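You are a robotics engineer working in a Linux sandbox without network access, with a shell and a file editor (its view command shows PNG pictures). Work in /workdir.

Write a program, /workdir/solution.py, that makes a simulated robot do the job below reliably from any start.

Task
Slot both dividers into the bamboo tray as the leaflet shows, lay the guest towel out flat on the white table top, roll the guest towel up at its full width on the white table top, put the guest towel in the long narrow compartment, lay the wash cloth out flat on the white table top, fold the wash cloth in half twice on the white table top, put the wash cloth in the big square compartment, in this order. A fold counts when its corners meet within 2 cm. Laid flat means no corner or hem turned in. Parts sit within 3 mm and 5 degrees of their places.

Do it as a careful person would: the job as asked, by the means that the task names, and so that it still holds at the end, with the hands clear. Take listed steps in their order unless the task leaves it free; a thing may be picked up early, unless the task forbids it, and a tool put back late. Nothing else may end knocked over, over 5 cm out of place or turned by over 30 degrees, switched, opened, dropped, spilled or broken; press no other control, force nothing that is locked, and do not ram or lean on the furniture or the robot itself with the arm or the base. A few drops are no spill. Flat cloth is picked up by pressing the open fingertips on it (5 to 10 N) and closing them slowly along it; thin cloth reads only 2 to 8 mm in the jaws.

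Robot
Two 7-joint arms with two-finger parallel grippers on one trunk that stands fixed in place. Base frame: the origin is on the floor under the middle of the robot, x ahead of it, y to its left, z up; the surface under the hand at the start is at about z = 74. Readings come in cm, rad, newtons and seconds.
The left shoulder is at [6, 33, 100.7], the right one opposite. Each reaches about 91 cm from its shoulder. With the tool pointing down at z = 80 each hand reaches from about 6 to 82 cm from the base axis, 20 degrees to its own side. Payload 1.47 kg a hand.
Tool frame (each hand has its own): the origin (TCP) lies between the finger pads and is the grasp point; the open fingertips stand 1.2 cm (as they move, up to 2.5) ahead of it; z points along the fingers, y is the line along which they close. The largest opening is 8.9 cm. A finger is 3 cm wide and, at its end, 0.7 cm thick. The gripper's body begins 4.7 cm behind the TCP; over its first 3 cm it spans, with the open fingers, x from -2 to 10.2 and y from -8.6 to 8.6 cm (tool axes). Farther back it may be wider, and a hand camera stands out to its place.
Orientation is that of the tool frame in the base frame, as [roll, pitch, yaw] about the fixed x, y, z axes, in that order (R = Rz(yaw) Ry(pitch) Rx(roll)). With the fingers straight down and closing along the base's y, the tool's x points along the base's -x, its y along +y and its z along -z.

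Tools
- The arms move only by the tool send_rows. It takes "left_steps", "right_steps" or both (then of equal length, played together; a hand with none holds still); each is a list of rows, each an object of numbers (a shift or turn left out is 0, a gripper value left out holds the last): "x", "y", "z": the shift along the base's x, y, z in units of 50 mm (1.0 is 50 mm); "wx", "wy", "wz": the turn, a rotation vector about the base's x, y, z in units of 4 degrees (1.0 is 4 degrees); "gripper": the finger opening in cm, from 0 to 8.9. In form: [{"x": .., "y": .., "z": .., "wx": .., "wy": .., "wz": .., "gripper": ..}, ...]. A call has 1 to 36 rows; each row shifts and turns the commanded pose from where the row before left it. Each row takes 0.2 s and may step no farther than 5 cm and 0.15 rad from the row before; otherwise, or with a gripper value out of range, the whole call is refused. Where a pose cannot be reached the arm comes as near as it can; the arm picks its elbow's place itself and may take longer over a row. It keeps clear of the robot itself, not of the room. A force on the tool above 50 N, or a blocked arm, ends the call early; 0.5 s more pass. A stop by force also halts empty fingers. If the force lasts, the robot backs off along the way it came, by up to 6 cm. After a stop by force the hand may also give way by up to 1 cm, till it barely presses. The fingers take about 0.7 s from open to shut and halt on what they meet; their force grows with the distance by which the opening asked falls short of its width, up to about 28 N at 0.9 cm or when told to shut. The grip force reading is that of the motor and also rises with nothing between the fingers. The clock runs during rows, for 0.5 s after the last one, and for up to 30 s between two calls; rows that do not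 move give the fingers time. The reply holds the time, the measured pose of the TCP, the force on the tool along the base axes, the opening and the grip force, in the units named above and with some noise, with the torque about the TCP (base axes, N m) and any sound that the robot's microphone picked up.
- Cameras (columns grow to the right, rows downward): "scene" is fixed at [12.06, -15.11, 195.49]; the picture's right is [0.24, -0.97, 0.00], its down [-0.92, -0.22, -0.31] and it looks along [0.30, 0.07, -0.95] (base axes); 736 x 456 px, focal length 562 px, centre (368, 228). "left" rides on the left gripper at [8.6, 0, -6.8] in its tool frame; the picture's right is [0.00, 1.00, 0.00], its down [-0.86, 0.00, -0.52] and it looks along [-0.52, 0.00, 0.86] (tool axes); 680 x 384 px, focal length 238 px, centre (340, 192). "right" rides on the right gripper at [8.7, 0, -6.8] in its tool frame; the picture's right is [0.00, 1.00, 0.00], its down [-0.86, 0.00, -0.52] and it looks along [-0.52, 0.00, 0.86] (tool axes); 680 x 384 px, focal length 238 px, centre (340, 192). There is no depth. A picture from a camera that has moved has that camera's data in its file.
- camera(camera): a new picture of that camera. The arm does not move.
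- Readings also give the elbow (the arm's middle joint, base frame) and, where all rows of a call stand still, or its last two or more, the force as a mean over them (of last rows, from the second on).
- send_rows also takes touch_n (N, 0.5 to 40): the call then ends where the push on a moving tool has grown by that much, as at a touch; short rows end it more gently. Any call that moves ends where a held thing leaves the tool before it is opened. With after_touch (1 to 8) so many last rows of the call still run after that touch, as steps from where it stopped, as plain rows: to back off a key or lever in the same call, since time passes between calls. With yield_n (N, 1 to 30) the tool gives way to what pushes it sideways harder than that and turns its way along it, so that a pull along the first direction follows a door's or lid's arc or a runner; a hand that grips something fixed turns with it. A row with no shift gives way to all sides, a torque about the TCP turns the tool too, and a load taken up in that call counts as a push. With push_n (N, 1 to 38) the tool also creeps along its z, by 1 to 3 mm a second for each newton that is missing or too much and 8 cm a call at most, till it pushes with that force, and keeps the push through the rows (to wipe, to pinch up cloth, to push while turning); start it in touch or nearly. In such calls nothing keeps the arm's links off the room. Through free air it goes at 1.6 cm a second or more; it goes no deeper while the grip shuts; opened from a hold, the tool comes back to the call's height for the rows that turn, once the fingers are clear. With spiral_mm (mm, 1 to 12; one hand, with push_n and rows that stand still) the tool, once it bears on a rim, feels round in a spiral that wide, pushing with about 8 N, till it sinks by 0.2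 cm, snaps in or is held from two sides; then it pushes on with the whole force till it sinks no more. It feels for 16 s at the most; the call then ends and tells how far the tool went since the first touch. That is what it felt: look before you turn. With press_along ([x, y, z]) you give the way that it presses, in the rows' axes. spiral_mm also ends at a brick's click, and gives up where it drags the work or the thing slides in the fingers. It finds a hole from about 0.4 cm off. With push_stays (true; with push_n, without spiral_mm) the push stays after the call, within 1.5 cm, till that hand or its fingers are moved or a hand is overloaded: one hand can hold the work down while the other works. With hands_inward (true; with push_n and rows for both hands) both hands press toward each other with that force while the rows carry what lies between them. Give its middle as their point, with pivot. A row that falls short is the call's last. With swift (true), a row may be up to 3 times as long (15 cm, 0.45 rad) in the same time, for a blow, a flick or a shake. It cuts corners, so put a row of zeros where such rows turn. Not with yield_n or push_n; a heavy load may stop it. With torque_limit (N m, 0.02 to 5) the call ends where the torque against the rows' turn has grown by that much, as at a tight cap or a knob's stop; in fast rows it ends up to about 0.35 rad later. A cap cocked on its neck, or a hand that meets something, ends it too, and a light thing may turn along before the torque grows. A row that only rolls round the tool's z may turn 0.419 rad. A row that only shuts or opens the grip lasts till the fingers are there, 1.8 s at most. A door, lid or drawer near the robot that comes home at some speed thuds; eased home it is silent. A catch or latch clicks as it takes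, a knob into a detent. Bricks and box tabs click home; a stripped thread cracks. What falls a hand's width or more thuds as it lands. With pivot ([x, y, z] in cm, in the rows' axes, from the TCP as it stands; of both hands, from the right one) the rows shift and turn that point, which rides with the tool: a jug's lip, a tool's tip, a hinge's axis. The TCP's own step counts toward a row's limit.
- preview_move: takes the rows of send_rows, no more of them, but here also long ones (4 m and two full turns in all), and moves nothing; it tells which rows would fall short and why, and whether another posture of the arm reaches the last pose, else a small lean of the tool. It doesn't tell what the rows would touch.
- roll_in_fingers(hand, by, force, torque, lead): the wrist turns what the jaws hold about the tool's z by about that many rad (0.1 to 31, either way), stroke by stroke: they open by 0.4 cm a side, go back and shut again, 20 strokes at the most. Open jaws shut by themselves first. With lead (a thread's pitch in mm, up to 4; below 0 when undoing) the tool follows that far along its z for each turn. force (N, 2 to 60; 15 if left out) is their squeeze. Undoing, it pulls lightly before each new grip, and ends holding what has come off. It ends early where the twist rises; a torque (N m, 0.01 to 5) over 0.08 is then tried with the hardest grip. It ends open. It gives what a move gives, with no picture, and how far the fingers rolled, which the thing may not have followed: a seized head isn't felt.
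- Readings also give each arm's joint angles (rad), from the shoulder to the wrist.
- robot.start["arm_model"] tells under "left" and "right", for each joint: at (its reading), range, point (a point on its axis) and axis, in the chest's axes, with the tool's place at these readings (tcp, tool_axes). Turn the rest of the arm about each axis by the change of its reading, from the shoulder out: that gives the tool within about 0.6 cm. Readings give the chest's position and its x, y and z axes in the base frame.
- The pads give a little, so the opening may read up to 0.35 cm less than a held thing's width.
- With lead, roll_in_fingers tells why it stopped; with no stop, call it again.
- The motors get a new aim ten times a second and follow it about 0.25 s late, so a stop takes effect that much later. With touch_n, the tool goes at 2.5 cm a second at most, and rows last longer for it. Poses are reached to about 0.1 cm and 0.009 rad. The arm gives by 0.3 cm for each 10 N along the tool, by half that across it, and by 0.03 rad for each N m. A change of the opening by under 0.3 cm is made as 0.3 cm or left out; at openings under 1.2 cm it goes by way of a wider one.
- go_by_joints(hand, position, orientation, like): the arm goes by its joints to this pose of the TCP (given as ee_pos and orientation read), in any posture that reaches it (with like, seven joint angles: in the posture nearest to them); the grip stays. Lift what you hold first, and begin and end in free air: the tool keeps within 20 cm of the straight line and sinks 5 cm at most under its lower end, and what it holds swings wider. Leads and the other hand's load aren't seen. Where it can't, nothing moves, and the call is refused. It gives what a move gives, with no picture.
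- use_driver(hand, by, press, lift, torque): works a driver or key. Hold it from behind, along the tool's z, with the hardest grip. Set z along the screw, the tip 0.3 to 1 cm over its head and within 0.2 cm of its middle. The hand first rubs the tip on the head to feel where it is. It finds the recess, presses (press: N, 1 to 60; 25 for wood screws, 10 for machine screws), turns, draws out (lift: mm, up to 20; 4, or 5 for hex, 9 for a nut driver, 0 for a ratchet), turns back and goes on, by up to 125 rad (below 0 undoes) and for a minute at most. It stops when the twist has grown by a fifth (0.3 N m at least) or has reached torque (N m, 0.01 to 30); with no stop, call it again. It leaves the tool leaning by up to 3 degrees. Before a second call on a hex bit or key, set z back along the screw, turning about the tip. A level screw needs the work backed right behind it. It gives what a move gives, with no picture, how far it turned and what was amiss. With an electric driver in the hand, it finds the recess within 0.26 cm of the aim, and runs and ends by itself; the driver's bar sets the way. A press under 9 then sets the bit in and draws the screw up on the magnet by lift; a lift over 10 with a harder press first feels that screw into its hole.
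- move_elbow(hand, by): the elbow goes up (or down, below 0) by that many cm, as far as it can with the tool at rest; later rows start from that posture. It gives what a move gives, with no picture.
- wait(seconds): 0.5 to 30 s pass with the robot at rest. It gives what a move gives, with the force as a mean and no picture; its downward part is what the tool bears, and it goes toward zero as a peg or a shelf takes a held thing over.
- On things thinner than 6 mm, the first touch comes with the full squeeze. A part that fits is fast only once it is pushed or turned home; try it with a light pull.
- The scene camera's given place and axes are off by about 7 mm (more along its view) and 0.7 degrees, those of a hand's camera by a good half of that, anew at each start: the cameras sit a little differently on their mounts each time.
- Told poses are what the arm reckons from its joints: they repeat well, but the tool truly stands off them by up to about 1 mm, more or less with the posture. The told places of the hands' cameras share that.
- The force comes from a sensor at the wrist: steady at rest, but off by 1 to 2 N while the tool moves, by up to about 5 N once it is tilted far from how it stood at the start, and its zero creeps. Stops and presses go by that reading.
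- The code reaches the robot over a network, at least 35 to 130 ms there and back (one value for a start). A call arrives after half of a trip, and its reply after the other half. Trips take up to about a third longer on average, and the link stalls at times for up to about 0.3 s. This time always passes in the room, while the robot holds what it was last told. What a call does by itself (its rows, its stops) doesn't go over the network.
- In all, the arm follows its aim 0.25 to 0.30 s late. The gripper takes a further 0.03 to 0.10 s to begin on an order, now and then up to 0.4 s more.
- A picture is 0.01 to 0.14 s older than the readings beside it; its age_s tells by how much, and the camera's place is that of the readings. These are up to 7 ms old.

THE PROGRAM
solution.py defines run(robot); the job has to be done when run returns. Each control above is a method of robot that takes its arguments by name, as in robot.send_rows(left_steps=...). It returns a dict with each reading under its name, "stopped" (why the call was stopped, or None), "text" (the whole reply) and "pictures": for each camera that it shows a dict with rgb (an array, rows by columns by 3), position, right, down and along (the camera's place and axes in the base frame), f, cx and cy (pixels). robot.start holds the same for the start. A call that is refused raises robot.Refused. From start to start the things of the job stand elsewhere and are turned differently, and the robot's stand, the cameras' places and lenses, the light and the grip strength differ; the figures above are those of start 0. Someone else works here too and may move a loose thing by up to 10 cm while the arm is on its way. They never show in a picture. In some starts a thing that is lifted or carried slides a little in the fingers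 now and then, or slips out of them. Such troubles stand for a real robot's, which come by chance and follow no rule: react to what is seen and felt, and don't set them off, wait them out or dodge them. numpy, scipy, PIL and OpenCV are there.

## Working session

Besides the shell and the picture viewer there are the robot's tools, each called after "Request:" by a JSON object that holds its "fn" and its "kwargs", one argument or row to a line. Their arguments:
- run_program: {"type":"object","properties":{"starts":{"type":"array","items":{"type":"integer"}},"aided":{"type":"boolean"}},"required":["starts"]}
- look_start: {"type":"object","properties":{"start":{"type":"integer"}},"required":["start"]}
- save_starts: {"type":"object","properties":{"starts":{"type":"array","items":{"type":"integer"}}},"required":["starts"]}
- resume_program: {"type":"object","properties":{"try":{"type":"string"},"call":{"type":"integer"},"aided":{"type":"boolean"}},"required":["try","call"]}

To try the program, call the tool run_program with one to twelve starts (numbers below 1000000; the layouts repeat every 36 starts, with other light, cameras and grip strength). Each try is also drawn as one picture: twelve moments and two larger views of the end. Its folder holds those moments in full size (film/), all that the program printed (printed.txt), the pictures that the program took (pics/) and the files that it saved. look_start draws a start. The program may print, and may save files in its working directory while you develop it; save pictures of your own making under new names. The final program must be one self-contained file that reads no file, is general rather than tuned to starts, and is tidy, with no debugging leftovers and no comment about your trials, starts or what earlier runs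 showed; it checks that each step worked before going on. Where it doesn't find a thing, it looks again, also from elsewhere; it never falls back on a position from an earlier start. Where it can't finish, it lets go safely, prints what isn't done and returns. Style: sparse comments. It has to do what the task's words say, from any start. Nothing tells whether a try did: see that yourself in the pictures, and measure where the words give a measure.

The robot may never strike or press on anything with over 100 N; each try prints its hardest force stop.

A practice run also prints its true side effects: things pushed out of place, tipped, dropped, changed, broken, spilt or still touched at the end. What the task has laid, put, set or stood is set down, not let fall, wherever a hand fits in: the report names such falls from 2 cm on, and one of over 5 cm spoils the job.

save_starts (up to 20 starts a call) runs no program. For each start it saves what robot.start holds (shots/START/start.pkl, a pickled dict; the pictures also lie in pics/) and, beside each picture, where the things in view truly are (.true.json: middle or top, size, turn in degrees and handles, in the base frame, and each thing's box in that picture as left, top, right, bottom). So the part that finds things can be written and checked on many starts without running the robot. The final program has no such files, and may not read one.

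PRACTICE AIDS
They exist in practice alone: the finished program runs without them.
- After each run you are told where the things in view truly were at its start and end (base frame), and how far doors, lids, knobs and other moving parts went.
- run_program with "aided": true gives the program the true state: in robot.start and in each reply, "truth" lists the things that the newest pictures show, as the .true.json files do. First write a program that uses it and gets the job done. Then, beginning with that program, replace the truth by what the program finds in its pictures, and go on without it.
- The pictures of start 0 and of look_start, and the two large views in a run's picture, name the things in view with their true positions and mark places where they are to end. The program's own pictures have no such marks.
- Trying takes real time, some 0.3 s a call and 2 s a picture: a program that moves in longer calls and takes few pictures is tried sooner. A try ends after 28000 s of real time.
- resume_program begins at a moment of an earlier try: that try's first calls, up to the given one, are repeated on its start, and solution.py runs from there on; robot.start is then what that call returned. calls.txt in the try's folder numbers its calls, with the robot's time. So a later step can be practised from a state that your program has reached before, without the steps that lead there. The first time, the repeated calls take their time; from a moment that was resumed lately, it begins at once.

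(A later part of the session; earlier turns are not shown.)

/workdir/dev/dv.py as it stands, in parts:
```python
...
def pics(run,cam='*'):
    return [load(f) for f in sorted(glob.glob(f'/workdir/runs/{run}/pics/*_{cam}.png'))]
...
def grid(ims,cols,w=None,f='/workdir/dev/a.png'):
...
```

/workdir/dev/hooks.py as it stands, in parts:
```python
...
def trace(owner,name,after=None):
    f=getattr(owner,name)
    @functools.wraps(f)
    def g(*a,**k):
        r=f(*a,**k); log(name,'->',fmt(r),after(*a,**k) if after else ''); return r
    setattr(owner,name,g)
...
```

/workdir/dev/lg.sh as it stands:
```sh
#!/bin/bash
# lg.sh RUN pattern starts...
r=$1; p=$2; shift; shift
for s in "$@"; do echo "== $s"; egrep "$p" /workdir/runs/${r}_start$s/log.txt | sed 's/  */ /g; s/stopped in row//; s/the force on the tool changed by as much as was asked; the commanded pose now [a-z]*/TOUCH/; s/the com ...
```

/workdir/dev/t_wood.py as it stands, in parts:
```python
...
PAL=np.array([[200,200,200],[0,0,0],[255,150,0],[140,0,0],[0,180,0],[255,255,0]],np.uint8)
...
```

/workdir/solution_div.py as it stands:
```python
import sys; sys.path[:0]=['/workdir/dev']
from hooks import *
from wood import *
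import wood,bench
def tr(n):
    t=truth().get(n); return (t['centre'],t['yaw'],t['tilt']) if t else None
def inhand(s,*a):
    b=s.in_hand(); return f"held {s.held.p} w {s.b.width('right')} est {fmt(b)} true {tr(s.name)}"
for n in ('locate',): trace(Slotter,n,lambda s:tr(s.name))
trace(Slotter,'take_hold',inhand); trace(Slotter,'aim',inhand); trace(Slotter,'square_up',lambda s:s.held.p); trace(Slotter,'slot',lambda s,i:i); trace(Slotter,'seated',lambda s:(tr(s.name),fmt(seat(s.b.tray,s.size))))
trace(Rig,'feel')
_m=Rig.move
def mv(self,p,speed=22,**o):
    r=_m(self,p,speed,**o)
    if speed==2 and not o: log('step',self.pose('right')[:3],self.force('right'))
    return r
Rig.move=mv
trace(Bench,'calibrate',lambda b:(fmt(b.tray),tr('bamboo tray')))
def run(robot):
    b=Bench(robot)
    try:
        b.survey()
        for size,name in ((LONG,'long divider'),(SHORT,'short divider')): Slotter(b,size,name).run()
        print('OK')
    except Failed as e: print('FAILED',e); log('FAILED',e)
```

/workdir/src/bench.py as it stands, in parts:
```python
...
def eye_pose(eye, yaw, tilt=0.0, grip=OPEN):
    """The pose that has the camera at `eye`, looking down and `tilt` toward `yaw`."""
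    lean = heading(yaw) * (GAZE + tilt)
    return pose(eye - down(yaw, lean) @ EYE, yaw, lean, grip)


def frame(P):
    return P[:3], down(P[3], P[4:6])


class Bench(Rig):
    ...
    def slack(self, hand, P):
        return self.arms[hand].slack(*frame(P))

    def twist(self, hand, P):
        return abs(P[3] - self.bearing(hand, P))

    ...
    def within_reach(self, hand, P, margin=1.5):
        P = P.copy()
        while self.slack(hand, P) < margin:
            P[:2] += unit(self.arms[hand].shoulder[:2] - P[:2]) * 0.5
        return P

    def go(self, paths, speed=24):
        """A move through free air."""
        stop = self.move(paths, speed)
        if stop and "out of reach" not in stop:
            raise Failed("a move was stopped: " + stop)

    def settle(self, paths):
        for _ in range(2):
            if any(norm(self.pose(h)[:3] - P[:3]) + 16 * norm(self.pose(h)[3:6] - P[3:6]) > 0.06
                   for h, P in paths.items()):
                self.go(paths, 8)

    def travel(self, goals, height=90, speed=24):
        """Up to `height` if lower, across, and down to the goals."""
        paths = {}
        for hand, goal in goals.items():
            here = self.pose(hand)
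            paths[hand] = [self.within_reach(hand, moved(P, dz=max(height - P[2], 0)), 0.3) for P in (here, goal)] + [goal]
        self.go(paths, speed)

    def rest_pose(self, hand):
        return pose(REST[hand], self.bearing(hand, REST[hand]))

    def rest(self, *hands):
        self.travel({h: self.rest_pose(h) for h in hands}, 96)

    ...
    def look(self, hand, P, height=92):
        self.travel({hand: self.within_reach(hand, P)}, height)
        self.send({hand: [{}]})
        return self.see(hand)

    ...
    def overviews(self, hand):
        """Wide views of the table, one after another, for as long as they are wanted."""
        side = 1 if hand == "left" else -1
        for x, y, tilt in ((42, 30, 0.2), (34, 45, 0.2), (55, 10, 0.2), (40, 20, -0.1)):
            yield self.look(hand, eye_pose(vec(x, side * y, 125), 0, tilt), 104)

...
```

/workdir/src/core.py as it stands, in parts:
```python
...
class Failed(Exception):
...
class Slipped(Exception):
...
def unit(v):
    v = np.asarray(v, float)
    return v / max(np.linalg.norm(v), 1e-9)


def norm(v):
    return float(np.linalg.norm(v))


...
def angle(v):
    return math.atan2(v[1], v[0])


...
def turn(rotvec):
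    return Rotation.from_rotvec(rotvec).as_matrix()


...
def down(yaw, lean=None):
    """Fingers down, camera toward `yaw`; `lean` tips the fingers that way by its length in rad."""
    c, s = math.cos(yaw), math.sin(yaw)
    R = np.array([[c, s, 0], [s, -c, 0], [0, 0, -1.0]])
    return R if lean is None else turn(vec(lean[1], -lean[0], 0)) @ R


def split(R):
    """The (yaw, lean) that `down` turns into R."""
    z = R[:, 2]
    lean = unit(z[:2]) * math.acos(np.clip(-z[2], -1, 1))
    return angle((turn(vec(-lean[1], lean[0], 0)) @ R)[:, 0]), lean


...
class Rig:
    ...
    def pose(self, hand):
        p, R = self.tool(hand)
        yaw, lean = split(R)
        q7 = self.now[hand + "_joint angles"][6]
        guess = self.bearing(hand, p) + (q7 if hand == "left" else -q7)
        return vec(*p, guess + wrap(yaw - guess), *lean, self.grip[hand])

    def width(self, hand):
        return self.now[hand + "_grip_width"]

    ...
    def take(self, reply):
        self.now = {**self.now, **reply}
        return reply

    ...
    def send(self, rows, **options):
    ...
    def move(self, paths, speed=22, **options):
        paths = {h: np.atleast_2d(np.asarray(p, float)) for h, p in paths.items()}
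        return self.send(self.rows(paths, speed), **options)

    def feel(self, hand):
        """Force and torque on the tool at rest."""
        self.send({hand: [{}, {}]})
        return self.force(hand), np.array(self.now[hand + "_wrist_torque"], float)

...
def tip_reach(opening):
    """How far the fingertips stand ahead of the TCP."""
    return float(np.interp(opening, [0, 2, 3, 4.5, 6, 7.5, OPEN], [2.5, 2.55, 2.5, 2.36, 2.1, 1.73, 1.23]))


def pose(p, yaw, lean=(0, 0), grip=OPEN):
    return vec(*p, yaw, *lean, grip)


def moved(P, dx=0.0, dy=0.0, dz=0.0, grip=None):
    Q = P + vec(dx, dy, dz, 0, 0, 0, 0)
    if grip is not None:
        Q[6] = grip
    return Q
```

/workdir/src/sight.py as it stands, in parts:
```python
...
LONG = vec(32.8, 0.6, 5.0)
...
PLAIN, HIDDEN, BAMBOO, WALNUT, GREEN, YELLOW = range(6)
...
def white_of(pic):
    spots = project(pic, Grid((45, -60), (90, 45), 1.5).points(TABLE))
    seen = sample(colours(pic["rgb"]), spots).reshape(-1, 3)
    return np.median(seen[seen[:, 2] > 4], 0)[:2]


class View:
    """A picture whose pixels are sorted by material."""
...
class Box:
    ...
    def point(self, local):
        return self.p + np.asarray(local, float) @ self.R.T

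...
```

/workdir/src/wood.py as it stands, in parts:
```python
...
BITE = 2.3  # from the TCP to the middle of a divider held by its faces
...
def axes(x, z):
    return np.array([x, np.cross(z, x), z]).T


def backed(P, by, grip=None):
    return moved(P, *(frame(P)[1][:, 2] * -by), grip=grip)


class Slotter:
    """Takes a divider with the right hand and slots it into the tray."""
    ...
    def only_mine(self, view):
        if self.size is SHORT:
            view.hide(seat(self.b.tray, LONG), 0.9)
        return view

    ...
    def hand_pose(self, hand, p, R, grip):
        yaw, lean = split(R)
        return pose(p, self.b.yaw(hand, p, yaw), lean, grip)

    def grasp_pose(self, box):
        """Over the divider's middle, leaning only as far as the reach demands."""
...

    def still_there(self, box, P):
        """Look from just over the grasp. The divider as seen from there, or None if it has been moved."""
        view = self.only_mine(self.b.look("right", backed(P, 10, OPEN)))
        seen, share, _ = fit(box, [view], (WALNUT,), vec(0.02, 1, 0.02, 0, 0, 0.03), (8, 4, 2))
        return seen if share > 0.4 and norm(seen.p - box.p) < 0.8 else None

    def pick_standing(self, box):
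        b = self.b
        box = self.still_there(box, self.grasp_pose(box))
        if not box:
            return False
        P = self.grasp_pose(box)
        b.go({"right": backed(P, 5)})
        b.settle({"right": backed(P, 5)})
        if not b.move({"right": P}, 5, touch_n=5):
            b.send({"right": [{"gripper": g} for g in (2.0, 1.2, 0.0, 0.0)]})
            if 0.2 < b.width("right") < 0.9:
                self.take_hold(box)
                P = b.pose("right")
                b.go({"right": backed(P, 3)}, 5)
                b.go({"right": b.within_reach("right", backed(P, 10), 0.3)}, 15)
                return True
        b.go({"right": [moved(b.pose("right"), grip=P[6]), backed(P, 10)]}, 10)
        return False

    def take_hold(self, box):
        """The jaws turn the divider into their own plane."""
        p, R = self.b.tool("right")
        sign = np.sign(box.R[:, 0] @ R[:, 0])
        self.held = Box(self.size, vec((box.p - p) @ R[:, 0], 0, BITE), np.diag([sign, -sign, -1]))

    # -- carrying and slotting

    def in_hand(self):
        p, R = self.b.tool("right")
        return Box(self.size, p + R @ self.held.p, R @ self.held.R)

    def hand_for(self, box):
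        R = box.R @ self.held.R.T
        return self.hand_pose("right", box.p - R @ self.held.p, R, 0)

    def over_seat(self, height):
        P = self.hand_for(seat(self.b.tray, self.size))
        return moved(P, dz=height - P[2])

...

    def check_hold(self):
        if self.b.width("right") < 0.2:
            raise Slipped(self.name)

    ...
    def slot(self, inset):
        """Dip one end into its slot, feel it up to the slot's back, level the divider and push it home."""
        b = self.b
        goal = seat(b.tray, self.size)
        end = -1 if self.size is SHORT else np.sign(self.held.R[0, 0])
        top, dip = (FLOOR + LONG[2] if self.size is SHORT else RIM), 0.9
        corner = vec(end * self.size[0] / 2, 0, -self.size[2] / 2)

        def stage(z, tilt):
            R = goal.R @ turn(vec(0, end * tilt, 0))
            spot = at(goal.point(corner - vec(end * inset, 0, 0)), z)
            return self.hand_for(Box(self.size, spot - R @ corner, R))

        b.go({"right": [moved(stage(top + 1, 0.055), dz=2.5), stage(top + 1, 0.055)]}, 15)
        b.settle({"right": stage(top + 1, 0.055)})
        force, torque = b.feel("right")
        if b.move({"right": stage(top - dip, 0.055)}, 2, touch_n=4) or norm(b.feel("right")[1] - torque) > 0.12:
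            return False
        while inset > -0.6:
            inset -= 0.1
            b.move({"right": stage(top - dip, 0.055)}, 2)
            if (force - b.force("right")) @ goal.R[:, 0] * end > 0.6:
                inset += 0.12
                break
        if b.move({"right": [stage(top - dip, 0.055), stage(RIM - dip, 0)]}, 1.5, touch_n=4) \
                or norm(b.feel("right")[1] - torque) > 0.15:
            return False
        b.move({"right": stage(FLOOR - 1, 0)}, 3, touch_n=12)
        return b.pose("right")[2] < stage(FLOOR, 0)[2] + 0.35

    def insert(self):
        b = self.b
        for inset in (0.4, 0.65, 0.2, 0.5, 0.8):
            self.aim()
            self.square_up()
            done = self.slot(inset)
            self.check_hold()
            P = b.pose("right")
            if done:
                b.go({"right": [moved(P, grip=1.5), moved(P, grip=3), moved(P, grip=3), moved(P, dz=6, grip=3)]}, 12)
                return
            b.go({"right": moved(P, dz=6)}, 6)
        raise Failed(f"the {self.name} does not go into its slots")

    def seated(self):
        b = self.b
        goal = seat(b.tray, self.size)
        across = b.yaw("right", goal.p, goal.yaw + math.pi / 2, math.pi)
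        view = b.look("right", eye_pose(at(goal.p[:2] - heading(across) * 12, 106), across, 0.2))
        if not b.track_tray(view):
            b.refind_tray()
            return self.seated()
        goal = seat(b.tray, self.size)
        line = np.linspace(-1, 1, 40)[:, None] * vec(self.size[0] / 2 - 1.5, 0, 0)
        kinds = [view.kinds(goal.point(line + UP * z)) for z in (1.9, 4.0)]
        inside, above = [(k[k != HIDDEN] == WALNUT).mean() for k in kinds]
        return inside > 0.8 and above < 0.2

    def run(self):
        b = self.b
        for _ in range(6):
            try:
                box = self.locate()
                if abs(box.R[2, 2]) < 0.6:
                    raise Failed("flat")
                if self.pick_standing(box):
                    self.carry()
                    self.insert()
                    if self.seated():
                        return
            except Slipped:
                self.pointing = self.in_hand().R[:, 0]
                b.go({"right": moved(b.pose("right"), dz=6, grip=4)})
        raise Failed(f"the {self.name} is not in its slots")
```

```bash
cd /workdir; python3 - <<'E'
s=open('src/bench.py').read()
s=s.replace('''    def rest_pose(self, hand):''','''    def unwind(self, hand, P):
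        """Go to the high pose P by the joints if the elbow has wandered from above the arm's line."""
        q = self.now[hand + "_joint angles"]
        side = -1 if hand == "left" else 1
        bearing = angle(P[:2] - self.arms[hand].shoulder[:2])
        if abs(q[2]) < 0.8 and abs(q[0] - side * bearing) < 1.1:
            return
        here = self.pose(hand)
        self.go({hand: self.within_reach(hand, moved(here, dz=max(103 - here[2], 0)))})
        try:
            self.take(self.robot.go_by_joints(
                hand=hand, position=P[:3].tolist(), orientation=Rotation.from_matrix(frame(P)[1]).as_euler("xyz").tolist(),
                like=[side * bearing, 0.0, 0.0, 1.8, 0.0, 1.5, float(side * (bearing - P[3]))]))
        except self.robot.Refused:
            pass

    def rest_pose(self, hand):''')
s=s.replace('''            yield self.look(hand, eye_pose(vec(x, side * y, 125), 0, tilt), 104)''','''            P = eye_pose(vec(x, side * y, 125), 0, tilt)
            self.unwind(hand, P)
            yield self.look(hand, P, 104)''')
open('src/bench.py','w').write(s)

s=open('src/wood.py').read()
s=s.replace('''    # -- carrying and slotting
''','''    def drag(self, box, by):
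        """Slide a lying divider with a fingertip."""
        b = self.b
        away = unit((box.p - b.arms["right"].shoulder)[:2])
        for lean in np.arange(0, 0.9, 0.05):
            z = down(0, away * lean)[:, 2]
            P = pose(box.p + UP * 1.5 - z * tip_reach(0), b.bearing("right", box.p), away * lean, 0)
            if b.slack("right", P) > 1.5:
                break
        b.travel({"right": P}, 88)
        b.move({"right": moved(P, dz=-2)}, 3, touch_n=3)
        b.move({"right": moved(b.pose("right"), *by)}, 4, push_n=5)
        b.go({"right": b.within_reach("right", moved(b.pose("right"), dz=8))})

    def gripping(self, hand, box, grip, opening):
        """The pose of a hand that has `grip`, its place and axes in the divider's frame."""
        return self.hand_pose(hand, box.point(grip[0]), box.R @ grip[1], opening)

    def pick_lying(self, box):
        """Take a fallen divider by its edges, and have it passed back by its faces."""
        b = self.b
        face = vec(0, np.sign(box.R[2, 1]), 0)
        edges = min(((face * (tip_reach(5) - 0.3), axes(vec(s, 0, 0), -face)) for s in (1, -1)),
                    key=lambda g: b.twist("right", self.gripping("right", box, g, 0)))
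        P = self.gripping("right", box, edges, 6.6)
        if b.slack("right", P) < 1:
            self.drag(box, unit((b.arms["right"].shoulder - box.p)[:2]) * (3 - b.slack("right", P)))
            return False
        b.travel({"right": backed(P, 5)}, 90)
        b.settle({"right": backed(P, 5)})
        touched = b.move({"right": backed(P, -0.9)}, 3, touch_n=3)
        if (b.pose("right") - P)[2] > 0.3:
            b.go({"right": backed(P, 6)})
            aside = unit(box.R[:2, 2])
            inside = norm((box.p - b.tray.p)[:2]) < 17
            self.drag(box, aside * 2.5 * np.sign(aside @ ((b.tray.p if inside else P[:3] * vec(0, 1, 1)) - box.p)[:2]))
            return False
        P = backed(b.pose("right"), 0.45 if touched else 0.7)
        b.go({"right": P}, 5)
        b.send({"right": [{"gripper": g} for g in (5.8, 5.2, 4.6, 3.5, 3.5)]})
        if abs(b.width("right") - self.size[2]) > 0.5:
            b.go({"right": [P, backed(P, 8)]}, 10)
            return False
        self.held = Box(self.size, -edges[0] @ edges[1], edges[1].T)
        b.go({"right": b.within_reach("right", moved(b.pose("right"), dz=12))}, 10)
        self.turn_up(face, edges)
        return True

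    def turn_up(self, face, edges):
        b = self.b
        x = edges[1][:, 0]
        foot = (vec(0, 0, -BITE) - x * 7.5, axes(-x, UP))
        head = (vec(0, 0, BITE), axes(x, -UP))
        z, y = unit(vec(0, -1, -1)), unit(vec(0, -1, 1)) * face[1]
        first = Box(self.size, vec(48, 0, 92), axes(np.cross(y, z), z))
        second = Box(self.size, first.p, turn(vec(-math.pi / 4, 0, 0)) @ first.R)
        b.travel({"right": self.gripping("right", first, edges, 3.5),
                  "left": backed(self.gripping("left", first, foot, 3.5), 9)}, 94, 18)
        for giver, taker, box, grip in (("right", "left", first, foot), ("left", "right", second, head)):
            if taker == "right":
                b.go({"left": self.gripping("left", box, foot, 0), "right": backed(self.gripping("right", box, head, 3.5), 9)}, 15)
            b.move({taker: self.gripping(taker, box, grip, 3.5)}, 6, touch_n=8)
            b.send({taker: [{"gripper": g} for g in (2.0, 1.2, 0.0, 0.0)]})
            self.check_hold(taker)
            P = moved(b.pose(giver), grip=b.width(giver) + 2.5)
            b.go({giver: [P, P, P, backed(P, 9)]}, 12)
        self.held = Box(self.size, -head[0] @ head[1], head[1].T)
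        P = b.pose("right")
        b.go({"left": b.rest_pose("left"), "right": pose(moved(P, dy=-12)[:3], P[3], grip=0)}, 18)

    # -- carrying and slotting
''')
s=s.replace('''    def check_hold(self):
        if self.b.width("right") < 0.2:''','''    def check_hold(self, hand="right"):
        if self.b.width(hand) < 0.2:''')
s=s.replace('''        force, torque = b.feel("right")
        if b.move({"right": stage(top - dip, 0.055)}, 2, touch_n=4) or norm(b.feel("right")[1] - torque) > 0.12:
            return False
''','''        force, torque = b.feel("right")

        def caught():
            return abs((b.feel("right")[1] - torque) @ goal.R[:, 1]) > 0.22

        if b.move({"right": stage(top - dip, 0.055)}, 2, touch_n=4) or caught():
            return False
        force = b.force("right")
''')
s=s.replace('''1.5, touch_n=4) \\
                or norm(b.feel("right")[1] - torque) > 0.15:''','''1.5, touch_n=4) or caught():''')
s=s.replace("force, torque = b.feel(\"right\")\n\n        def","torque = b.feel(\"right\")[1]\n\n        def")
s=s.replace('''@ goal.R[:, 0] * end > 0.6:''','''@ goal.R[:, 0] * end > 0.8:''')
s=s.replace('''                if abs(box.R[2, 2]) < 0.6:
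                    raise Failed("flat")
                if self.pick_standing(box):''','''                if self.pick_standing(box) if abs(box.R[2, 2]) > 0.6 else self.pick_lying(box):''')
s=s.replace('''                self.pointing = self.in_hand().R[:, 0]
                b.go({"right": moved(b.pose("right"), dz=6, grip=4)})''','''                self.pointing = self.in_hand().R[:, 0]
                b.go({h: b.within_reach(h, backed(b.pose(h), 6, 6)) for h in HANDS})
                b.rest("left")''')
s=s.replace("for _ in range(6):\n            try","for _ in range(8):\n            try")
open('src/wood.py','w').write(s)
E
cp solution_div.py solution.py; rm solution_div.py; python3 - <<'E'
s=open('/workdir/solution.py').read()
s=s.replace("trace(Rig,'feel')","""for n in ('pick_lying','turn_up','drag'): trace(Slotter,n,lambda s,*a:(tr(s.name),s.b.width('right')))
trace(Bench,'unwind',lambda b,h,P:np.round(b.now[h+'_joint angles'],1))
import os
START=int(os.getcwd().split('start')[-1]); _c=Slotter.carry; done=[]
def carry(s):
    k=(START//36)%4
    if k and not done and (s.size is LONG)==(k<3):
        done.append(1); b=s.b; P=b.pose('right'); Q=s.over_seat(89)
        t=(0,.55,1,.8)[k]; b.go({'right':[pose(vec(min(P[0],b.near+22),P[1],89),P[3],grip=0),pose(vec(min(P[0],b.near+22),P[1],89)*(1-t)+t*Q[:3],P[3]*(1-t)+t*Q[3],(.1,.1),0)]}); b.send({'right':[{'gripper':3.}]*3}); raise Slipped('test')
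    _c(s)
Slotter.carry=carry""").replace("if speed==2 and not o:","if 0:")
open('/workdir/solution.py','w').write(s)
E
```

```text
(no output)
```

Request:
{"fn": "run_program", "kwargs": {
  "starts": [53,51,74,80,111,120],
  "aided": true
}}

```text
start 53: the program ran to its end; ended at 282 s after 170 calls; force stops 0; side effects: none; picture: runs/028_start53/film.png
truly, at the start (base frame, cm): bamboo tray middle [45.7, -37.9, 76.2], turned -6.0 degrees; long divider middle [79.9, -5.0, 76.5], turned 83.0 degrees; short divider middle [57.4, -3.4, 76.9], turned -76.0 degrees; guest towel middle [37.4, 35.3, 76.1], its own corners [[27.1, 29.7, 74.4], [41.8, 25.9, 77.0], [50.4, 27.1, 74.9], [29.8, 38.8, 76.8]], 29% lying open; white table top top [59.0, 0.0, 74.0], turned -90.0 degrees; long narrow compartment top [35.7, -36.8, 74.6], turned -6.0 degrees; wash cloth middle [64.2, 30.9, 76.1], its own corners [[71.9, 19.9, 74.3], [66.1, 32.9, 74.3], [64.2, 41.6, 74.8], [56.6, 25.8, 74.8]], 29% lying open; big square compartment top [50.1, -44.9, 74.6], turned -6.0 degrees; divider rack middle [60.0, -3.5, 74.9], turned -76.0 degrees
truly, at the end (base frame, cm): bamboo tray middle [45.8, -37.8, 76.2], turned -6.0 degrees; long divider middle [41.2, -37.3, 77.1], turned 84.0 degrees; short divider middle [51.2, -34.6, 77.1], turned 174.0 degrees; guest towel middle [37.4, 35.3, 76.1], its own corners [[27.1, 29.7, 74.4], [41.8, 25.9, 77.0], [50.4, 27.1, 74.9], [29.8, 38.8, 76.8]], 29% lying open; white table top top [59.0, 0.0, 74.0], turned -90.0 degrees; long narrow compartment top [35.8, -36.7, 74.6], turned -6.0 degrees; wash cloth middle [64.2, 30.9, 76.1], its own corners [[71.9, 19.9, 74.3], [66.1, 32.9, 74.3], [64.2, 41.6, 74.8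], [56.6, 25.8, 74.8]], 29% lying open; big square compartment top [50.1, -44.8, 74.6], turned -6.0 degrees; leaflet middle [78.6, -44.7, 87.3], turned -90.0 degrees
OK

start 51: the program ran to its end; ended at 247 s after 168 calls; force stops 0; side effects: none; picture: runs/028_start51/film.png
truly, at the start (base frame, cm): bamboo tray middle [49.8, -34.6, 76.2], turned -9.0 degrees; long divider middle [75.4, -0.2, 76.9], turned -80.0 degrees; short divider middle [70.9, -0.9, 76.9], turned -80.0 degrees; guest towel middle [42.2, 45.4, 76.2], its own corners [[31.0, 41.8, 74.4], [45.3, 35.6, 76.8], [54.6, 35.0, 74.6], [33.8, 48.6, 78.9]], 29% lying open; white table top top [64.0, 5.0, 74.0], turned -90.0 degrees; long narrow compartment top [39.9, -33.1, 74.6], turned -9.0 degrees; wash cloth middle [74.1, 36.8, 76.0], its own corners [[76.8, 23.7, 74.3], [76.8, 37.3, 74.3], [79.1, 45.8, 74.5], [62.2, 35.3, 74.8]], 32% lying open; big square compartment top [53.8, -41.8, 74.6], turned -9.0 degrees; divider rack middle [73.4, -1.3, 74.9], turned -80.0 degrees
truly, at the end (base frame, cm): bamboo tray middle [49.8, -34.6, 76.2], turned -8.0 degrees; long divider middle [45.2, -34.0, 77.1], turned 82.0 degrees; short divider middle [55.4, -31.6, 77.1], turned 171.0 degrees; guest towel middle [42.2, 45.4, 76.2], its own corners [[31.0, 41.8, 74.4], [45.3, 35.6, 76.8], [54.6, 35.0, 74.6], [33.8, 48.6, 78.9]], 29% lying open; white table top top [64.0, 5.0, 74.0], turned -90.0 degrees; long narrow compartment top [39.8, -33.2, 74.6], turned -8.0 degrees; wash cloth middle [74.1, 36.8, 76.0], its own corners [[76.8, 23.7, 74.3], [76.8, 37.3, 74.3], [79.1, 45.8, 74.5], [62.2, 35.3, 74.8]], 32% lying open; big square compartment top [53.8, -41.8, 74.6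], turned -8.0 degrees; leaflet middle [81.5, -41.1, 87.3], turned -86.0 degrees
OK

start 74: the program ran to its end; ended at 231 s after 145 calls; force stops 0; side effects: none; picture: runs/028_start74/film.png
truly, at the start (base frame, cm): bamboo tray middle [51.9, -58.6, 76.2], turned -5.0 degrees; long divider middle [60.6, -15.0, 76.9], turned -101.0 degrees; short divider middle [56.1, -14.1, 76.9], turned -101.0 degrees; guest towel middle [41.2, 18.2, 76.2], its own corners [[29.7, 14.0, 74.4], [41.5, 8.5, 77.5], [54.5, 8.5, 74.4], [33.2, 21.2, 78.9]], 28% lying open; white table top top [64.0, -15.0, 74.0], turned -90.0 degrees; long narrow compartment top [41.8, -57.8, 74.6], turned -5.0 degrees; wash cloth middle [73.5, 16.7, 76.0], its own corners [[84.4, 8.9, 74.3], [74.9, 19.2, 74.2], [70.6, 27.7, 74.3], [66.9, 7.1, 74.8]], 34% lying open; big square compartment top [56.4, -65.5, 74.6], turned -5.0 degrees; divider rack middle [58.4, -15.3, 74.9], turned -101.0 degrees; leaflet middle [84.7, -58.0, 87.3], turned -93.0 degrees
truly, at the end (base frame, cm): bamboo tray middle [51.8, -58.7, 76.2], turned -5.0 degrees; long divider middle [47.2, -58.3, 77.1], turned 86.0 degrees; short divider middle [57.1, -55.2, 77.1], turned 175.0 degrees; guest towel middle [41.2, 18.2, 76.2], its own corners [[29.7, 14.0, 74.4], [41.5, 8.5, 77.5], [54.5, 8.5, 74.4], [33.2, 21.2, 78.9]], 28% lying open; long narrow compartment top [41.8, -57.9, 74.6], turned -5.0 degrees; wash cloth middle [73.5, 16.7, 76.0], its own corners [[84.4, 8.9, 74.3], [74.9, 19.2, 74.2], [70.6, 27.7, 74.3], [66.9, 7.1, 74.8]], 34% lying open; big square compartment top [56.3, -65.5, 74.6], turned -5.0 degrees; leaflet middle [84.7, -58.0, 87.3], turned -93.0 degrees; divider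 rack middle [58.4, -15.3, 74.9], turned -101.0 degrees
OK

start 80: the program ran to its end; ended at 245 s after 148 calls; force stops 0; side effects: none; picture: runs/028_start80/film.png
truly, at the start (base frame, cm): bamboo tray middle [48.1, -42.7, 76.2], turned 4.0 degrees; long divider middle [59.6, -4.1, 76.9], turned -115.0 degrees; short divider middle [55.5, -2.2, 76.9], turned -115.0 degrees; guest towel middle [43.3, 34.0, 76.2], its own corners [[32.6, 29.6, 74.4], [43.9, 24.2, 77.2], [56.5, 24.6, 74.5], [33.8, 36.2, 78.4]], 29% lying open; white table top top [64.0, -5.0, 74.0], turned -90.0 degrees; long narrow compartment top [38.1, -43.4, 74.6], turned 4.0 degrees; wash cloth middle [71.0, 23.5, 76.0], its own corners [[76.8, 11.8, 74.3], [73.5, 25.0, 74.3], [74.0, 34.0, 74.7], [60.3, 17.8, 74.8]], 33% lying open; big square compartment top [53.6, -48.8, 74.6], turned 4.0 degrees; divider rack middle [57.4, -3.9, 74.9], turned -115.0 degrees
truly, at the end (base frame, cm): bamboo tray middle [48.3, -42.7, 76.2], turned 4.0 degrees; long divider middle [43.6, -43.1, 77.1], turned 94.0 degrees; short divider middle [52.9, -38.6, 77.1], turned -176.0 degrees; guest towel middle [43.3, 34.0, 76.2], its own corners [[32.6, 29.6, 74.4], [43.9, 24.2, 77.2], [56.5, 24.6, 74.5], [33.8, 36.2, 78.4]], 29% lying open; white table top top [64.0, -5.0, 74.0], turned -90.0 degrees; long narrow compartment top [38.3, -43.4, 74.6], turned 4.0 degrees; wash cloth middle [71.0, 23.5, 76.0], its own corners [[76.8, 11.8, 74.3], [73.5, 25.0, 74.3], [74.0, 34.0, 74.7], [60.3, 17.8, 74.8]], 33% lying open; big square compartment top [53.8, -48.8, 74.6], turned 4.0 degrees; leaflet middle [84.8, -47.3, 87.3], turned -89.0 degrees
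OK

start 111: the program ran to its end; ended at 211 s after 139 calls; force stops 0; side effects: none; picture: runs/028_start111/film.png
truly, at the start (base frame, cm): bamboo tray middle [53.1, -46.8, 76.2], turned 176.0 degrees; long divider middle [77.8, -7.2, 76.9], turned -72.0 degrees; short divider middle [73.5, -8.6, 76.9], turned -72.0 degrees; guest towel middle [47.3, 29.7, 76.2], its own corners [[36.3, 25.3, 74.4], [46.4, 20.2, 76.1], [60.4, 20.1, 74.4], [39.2, 32.9, 78.7]], 28% lying open; white table top top [69.0, -5.0, 74.0], turned -90.0 degrees; long narrow compartment top [63.1, -47.5, 74.6], turned 176.0 degrees; wash cloth middle [80.4, 25.1, 75.9], its own corners [[88.5, 14.1, 74.3], [82.2, 26.8, 74.3], [80.7, 36.1, 74.3], [70.0, 19.3, 74.9]], 34% lying open; big square compartment top [48.5, -40.0, 74.6], turned 176.0 degrees
truly, at the end (base frame, cm): bamboo tray middle [53.1, -46.7, 76.2], turned 176.0 degrees; long divider middle [57.7, -47.1, 77.1], turned -94.0 degrees; short divider middle [47.9, -50.2, 77.1], turned -4.0 degrees; guest towel middle [47.3, 29.7, 76.2], its own corners [[36.3, 25.3, 74.4], [46.4, 20.2, 76.1], [60.4, 20.1, 74.4], [39.2, 32.9, 78.7]], 28% lying open; white table top top [69.0, -5.0, 74.0], turned -90.0 degrees; long narrow compartment top [63.2, -47.4, 74.6], turned 176.0 degrees; wash cloth middle [80.4, 25.1, 75.9], its own corners [[88.5, 14.1, 74.3], [82.2, 26.8, 74.3], [80.7, 36.1, 74.3], [70.0, 19.3, 74.9]], 34% lying open; big square compartment top [48.6, -39.9, 74.6], turned 176.0 degrees; leaflet middle [90.3, -47.1, 87.3], turned -94.0 degrees; divider rack middle [76.4, -8.4, 74.9], turned -71.0 degrees
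OK

start 120: the program ran to its end; ended at 306 s after 208 calls; force stops 0; side effects: none; picture: runs/028_start120/film.png
truly, at the start (base frame, cm): bamboo tray middle [50.0, -46.8, 76.2], turned 5.0 degrees; long divider middle [61.3, -9.8, 76.9], turned -74.0 degrees; short divider middle [56.9, -11.1, 76.9], turned -74.0 degrees; guest towel middle [43.6, 32.7, 76.2], its own corners [[32.5, 28.4, 74.4], [44.0, 22.9, 77.3], [57.7, 23.8, 74.4], [35.3, 35.2, 79.1]], 28% lying open; white table top top [64.0, -5.0, 74.0], turned -90.0 degrees; long narrow compartment top [40.0, -47.6, 74.6], turned 5.0 degrees; wash cloth middle [72.4, 24.6, 76.1], its own corners [[81.7, 14.8, 74.3], [74.0, 26.9, 74.3], [71.8, 35.1, 74.8], [65.6, 18.2, 74.8]], 30% lying open; big square compartment top [55.5, -52.9, 74.6], turned 5.0 degrees; divider rack middle [59.5, -11.1, 74.9], turned -74.0 degrees; leaflet middle [83.9, -50.9, 87.3], turned -93.0 degrees
truly, at the end (base frame, cm): bamboo tray middle [50.0, -46.9, 76.2], turned 5.0 degrees; long divider middle [45.5, -47.2, 77.1], turned 95.0 degrees; short divider middle [54.3, -35.7, 77.1], turned -156.0 degrees; guest towel middle [43.6, 32.7, 76.2], its own corners [[32.5, 28.4, 74.4], [44.0, 22.9, 77.3], [57.7, 23.8, 74.4], [35.3, 35.2, 79.1]], 28% lying open; white table top top [64.0, -5.0, 74.0], turned -90.0 degrees; long narrow compartment top [40.0, -47.7, 74.6], turned 5.0 degrees; wash cloth middle [72.4, 24.6, 76.1], its own corners [[81.7, 14.8, 74.3], [74.0, 26.9, 74.3], [71.8, 35.1, 74.8], [65.6, 18.2, 74.8]], 30% lying open; big square compartment top [55.6, -52.9, 74.6], turned 5.0 degrees; divider rack middle [59.9, -11.0, 74.9], turned -74.0 degrees; leaflet middle [83.9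, -50.9, 87.3], turned -93.0 degrees
FAILED the short divider is not in its slots
```

```bash
cd /workdir; W=150 dev/lg.sh 028 'locate|lying|turn_up|drag|slot|seated|SLIP|SOUND|reach' 120 53 51 | head -70
```

```text
== 120
[29 46s] locate -> Box([61.71 -9.78 76.78],-74.2) ([61.3, -9.8, 76.9], -74.0, 0)
[38 62s] SLIPPED  3 (right hand): the held thing left (([61.8 , -9.62, 82.02]), 0.0)
[51 79s] locate -> Box([61.97 -9.77 76.76],-74.2) ([61.5, -9.8, 76.9], -74.0, 0)
[83 126s] slot -> True 0.4
[87 134s] seated -> True (([45.5, -47.2, 77.1], 95.0, 0), 'Box([45.19 -47.27 77.1],94.5)')
[96 145s] locate -> Box([57.34 -11.02 76.84],105.5) ([57.2, -11.0, 76.9], -74.0, 0)
[108 166s] SOUND heard thud
[121 182s] locate -> Box([54.53 -35.71 77.4],23.4) ([54.3, -35.7, 77.1], -156.0, 0)
[135 202s] locate -> Box([55.61 -35.23 76.83],22.7) ([54.3, -35.7, 77.1], -156.0, 0)
[149 221s] locate -> Box([54.74 -35.58 76.86],23.1) ([54.3, -35.7, 77.1], -156.0, 0)
[163 241s] locate -> Box([55.59 -35.21 76.83],23.1) ([54.3, -35.7, 77.1], -156.0, 0)
[177 260s] locate -> Box([54.77 -35.54 76.86],23.3) ([54.3, -35.7, 77.1], -156.0, 0)
[191 280s] locate -> Box([54.77 -35.56 76.89],22.9) ([54.3, -35.7, 77.1], -156.0, 0)
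[205 300s] locate -> Box([54.73 -35.55 76.87],23.1) ([54.3, -35.7, 77.1], -156.0, 0)
[208 306s] FAILED the short divider is not in its slots
== 53
[29 48s] locate -> Box([79.36 -4.95 76.42],82.8) ([79.9, -5.0, 76.5], 83.0, 0)
[54 90s] locate -> Box([46.98 -23.57 78.3],77.7) ([47.1, -23.6, 78.0], 78.0, 91)
[71 142s] turn_up (([47.8, -14.9, 89.5], 0.0, 0), 0.6)
[71 142s] pick_lying -> True (([47.8, -14.9, 89.5], 0.0, 0), 0.6)
[96 174s] slot -> True 0.4
[98 180s] STOP {} right hand out of reach, approached as far as the arm can (([29.64, -36.22, 94.71]), ([0.5, 0.7, 0.4]))
[100 181s] seated -> True (([41.2, -37.4, 77.1], 84.0, 0), 'Box([40.6 -37.22 77.1],84.2)')
[109 192s] locate -> Box([57.28 -3.37 76.81],104.3) ([57.4, -3.4, 76.9], -76.0, 0)
[141 241s] slot -> False 0.4
[166 274s] slot -> True 0.65
[170 281s] seated -> True (([51.2, -34.6, 77.1], 174.0, 0), 'Box([51.12 -34.62 77.1],-5.9)')
== 51
[29 45s] locate -> Box([75.83 -0.19 76.72],-80.4) ([75.4, -0.2, 76.9], -80.0, 0)
[54 85s] locate -> Box([50.87 -20.12 78.88],175.4) ([49.6, -19.6, 79.3], 175.0, 8)
[68 106s] locate -> Box([49.61 -20.05 79.17],175.0) ([49.6, -19.6, 79.3], 175.0, 8)
[100 149s] slot -> True 0.4
[102 156s] STOP {} right hand out of reach, approached as far as the arm can (([33.78, -32.26, 94.6]), ([1. , -0.4, -0.1]))
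[104 157s] seated -> True (([45.3, -33.9, 77.1], 81.0, 0), 'Box([44.94 -34.08 77.1],81.4)')
[115 172s] locate -> Box([71.41 -1.07 76.77],99.3) ([71.3, -0.9, 76.9], -81.0, 0)
[127 190s] locate -> Box([71.47 -0.95 76.67],99.1) ([71.3, -0.9, 76.9], -81.0, 0)
[164 240s] slot -> True 0.4
[168 247s] seated -> True (([55.4, -31.6, 77.1], 171.0, 0), 'Box([55.43 -31.82 77.1],-8.5)')
```

View /workdir/runs/028_start120/film.png

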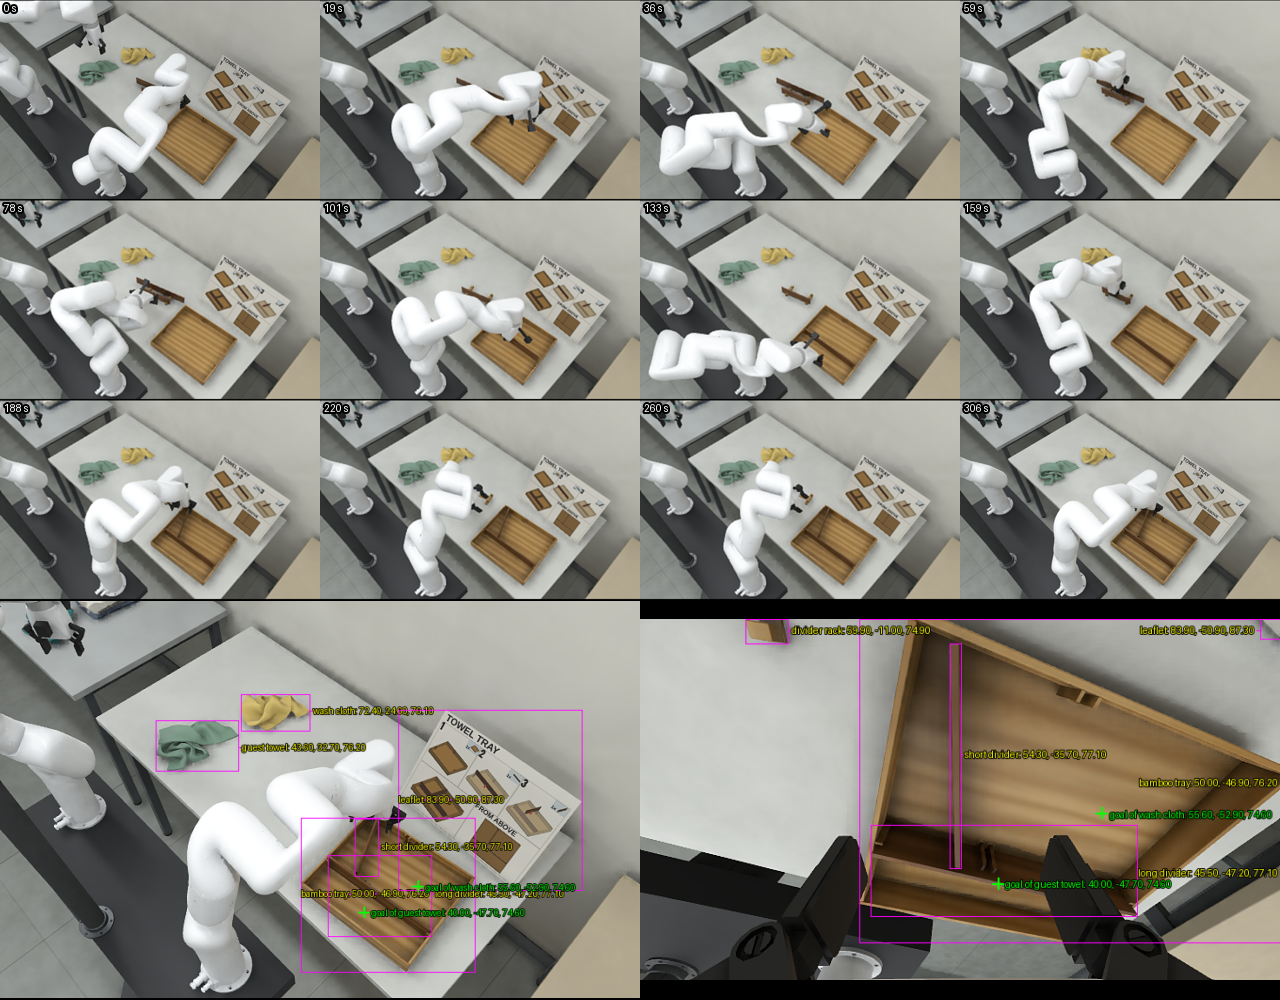

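```bash
cd /workdir; W=150 dev/lg.sh 028 '.' 51 | sed -n '/^\[54/,/^\[68/p;/^\[115/,/^\[127/p'; ls runs/028_start120/pics/*right.png | tail -8; cat > /tmp/t.py <<'E'
import sys; sys.path.insert(0,'/workdir/dev')
from t_wood import *
P=pics('028_start120','right'); w=white_of(P[1])
ims=[]
for p in P[-4:]:
    v=View(p,w,np.zeros(6)); ims+=[p['rgb'],PAL[v.kind]]
grid(ims,2,560)
E
python3 /tmp/t.py
```

```text
[54 85s] locate -> Box([50.87 -20.12 78.88],175.4) ([49.6, -19.6, 79.3], 175.0, 8)
[59 95s] unwind [0.1 -1. -0. 2.6 -0.1 0.8 0.2]
[68 106s] locate -> Box([49.61 -20.05 79.17],175.0) ([49.6, -19.6, 79.3], 175.0, 8)
[115 172s] locate -> Box([71.41 -1.07 76.77],99.3) ([71.3, -0.9, 76.9], -81.0, 0)
[118 177s] unwind [0.3 1. 0.5 0.8 -0.4 1.3 -1.1]
[127 190s] locate -> Box([71.47 -0.95 76.67],99.1) ([71.3, -0.9, 76.9], -81.0, 0)
runs/028_start120/pics/216_right.png
runs/028_start120/pics/220_right.png
runs/028_start120/pics/223_right.png
runs/028_start120/pics/226_right.png
runs/028_start120/pics/232_right.png
runs/028_start120/pics/235_right.png
runs/028_start120/pics/238_right.png
runs/028_start120/pics/241_right.png
```

View /workdir/dev/a.png

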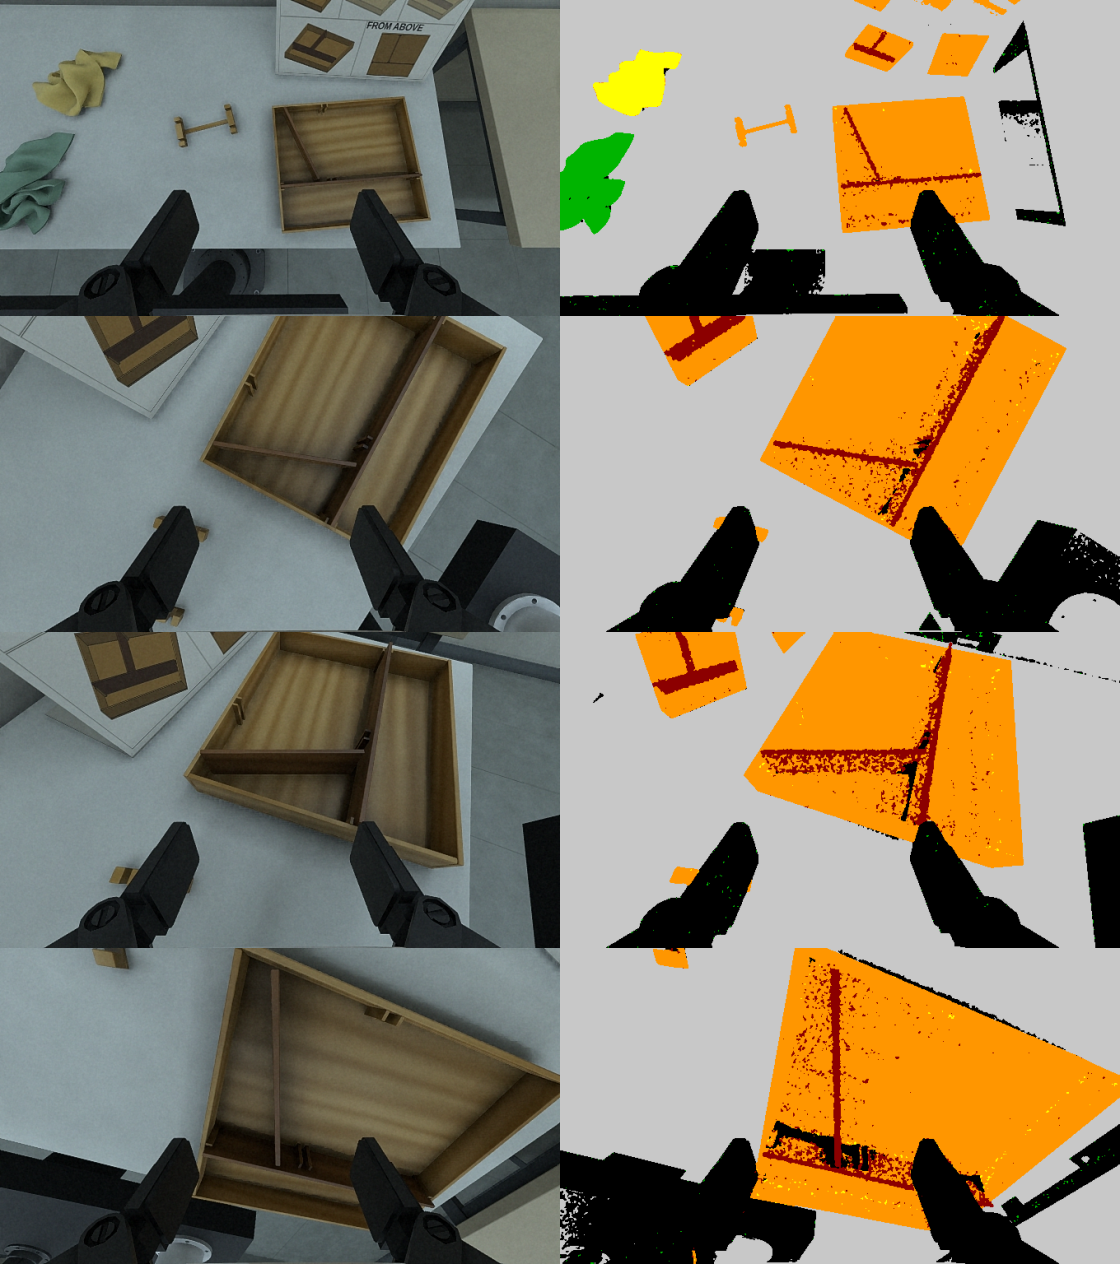

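```bash
cd /workdir; python3 - <<'E'
s=open('src/wood.py').read()
a=s.index('    def still_there'); b=s.index('        b.go({"right": backed(P, 5)})')
s=s[:a]+'''    def shows(self, view, box, y, z):
        """The share of a line along the box that looks like a divider."""
        line = np.linspace(-1, 1, 40)[:, None] * vec(self.size[0] / 2 - 1.5, 0, 0) + vec(0, y, z)
        kinds = view.kinds(box.point(line))
        return (kinds == WALNUT).sum() / max((kinds != HIDDEN).sum(), 8)

    def pick_standing(self, box):
        b = self.b
        P = self.grasp_pose(box)
        view = self.only_mine(b.look("right", backed(P, 10, OPEN)))
        if max(self.shows(view, box, y, 2.4 * np.sign(box.R[2, 2])) for y in np.linspace(-0.8, 0.8, 9)) < 0.8:
            return False
'''+s[b:]
s=s.replace('''        line = np.linspace(-1, 1, 40)[:, None] * vec(self.size[0] / 2 - 1.5, 0, 0)
        kinds = [view.kinds(goal.point(line + UP * z)) for z in (1.9, 4.0)]
        inside, above = [(k[k != HIDDEN] == WALNUT).mean() for k in kinds]
        return inside > 0.8 and above < 0.2
''','''        return max(self.shows(view, goal, 0, z) for z in (1.9, 2.2, 2.5)) > 0.8 and self.shows(view, goal, 0, 4.2) < 0.2
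''')
s=s.replace('''        while inset > -0.6:
            inset -= 0.1
''','''        while inset > -1.5:
            inset -= 0.1
''')
s=s.replace('''                inset += 0.12
                break
''','''                self.held.p += self.held.R[:, 0] * end * (inset + 0.05)
                inset = 0.07
                break
''')
s=s.replace("(0.4, 0.65, 0.2, 0.5, 0.8)","(0.4, 0.7, 0.25, 1.2, 0.5, 1.8)")
open('src/wood.py','w').write(s)
s=open('src/bench.py').read()
s=s.replace('''            P[:2] += unit(self.arms[hand].shoulder[:2] - P[:2]) * 0.5
        return P''','''            P[:2] += unit(self.arms[hand].shoulder[:2] - P[:2]) * 0.5
        while self.wrist(hand, P)[0] < 15 and norm(self.wrist(hand, P) - self.arms[hand].shoulder) < 26:
            P[0] += 0.5
        return P''')
s=s.replace('''    def twist(self''','''    def wrist(self, hand, P):
        return P[:3] - frame(P)[1][:, 2] * self.arms[hand].along

    def twist(self''')
open('src/bench.py','w').write(s)
E
W=150 dev/lg.sh 028 '.' 53 | sed -n '/^\[109/,/^\[166/p'; cp solution.py dev/drv_wood.py
```

```text
[109 192s] locate -> Box([57.28 -3.37 76.81],104.3) ([57.4, -3.4, 76.9], -76.0, 0)
[117 206s] take_hold held [-0.01 0. 2.3] w 0.6 est Box([57.26 -3.37 76.88],104.2) true ([57.3, -3.4, 76.9], -76.0, 0)
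[123 215s] aim held [-0.01 -0.03 2.3] w 0.6 est Box([50.98 -34.56 88.66],-6.1) true ([50.9, -34.6, 88.4], 174.0, 0)
[127 222s] STOP {'touch_n': 11}  13 (right hand): TOUCH(([53.36, -21.66, 83.56]), ([0.1, 0.8, 0.5]))
[128 224s] square_up [-0.01 -0.03 2.56]
[141 241s] STOP {'touch_n': 12}  7 (right hand): TOUCH (([51.24, -34.59, 80.2]), ([-0.3, 0.6, 1.]))
[141 241s] slot -> False 0.4
[145 245s] aim held [-0.01 -0.03 2.56] w 0.6 est Box([51.06 -34.51 88.48],-5.5) true ([51.0, -34.5, 87.9], 174.0, 0)
[149 252s] STOP {'touch_n': 11}  11 (right hand): TOUCH(([53.43, -21.74, 84.09]), ([0.3, 0.4, 1.]))
[150 253s] square_up [-0.01 -0.03 3.09]
[166 274s] STOP {'touch_n': 12}  7 (right hand): TOUCH (([51.3 , -34.62, 80.18]), ([-0.5, 0.1, 1.3]))
```

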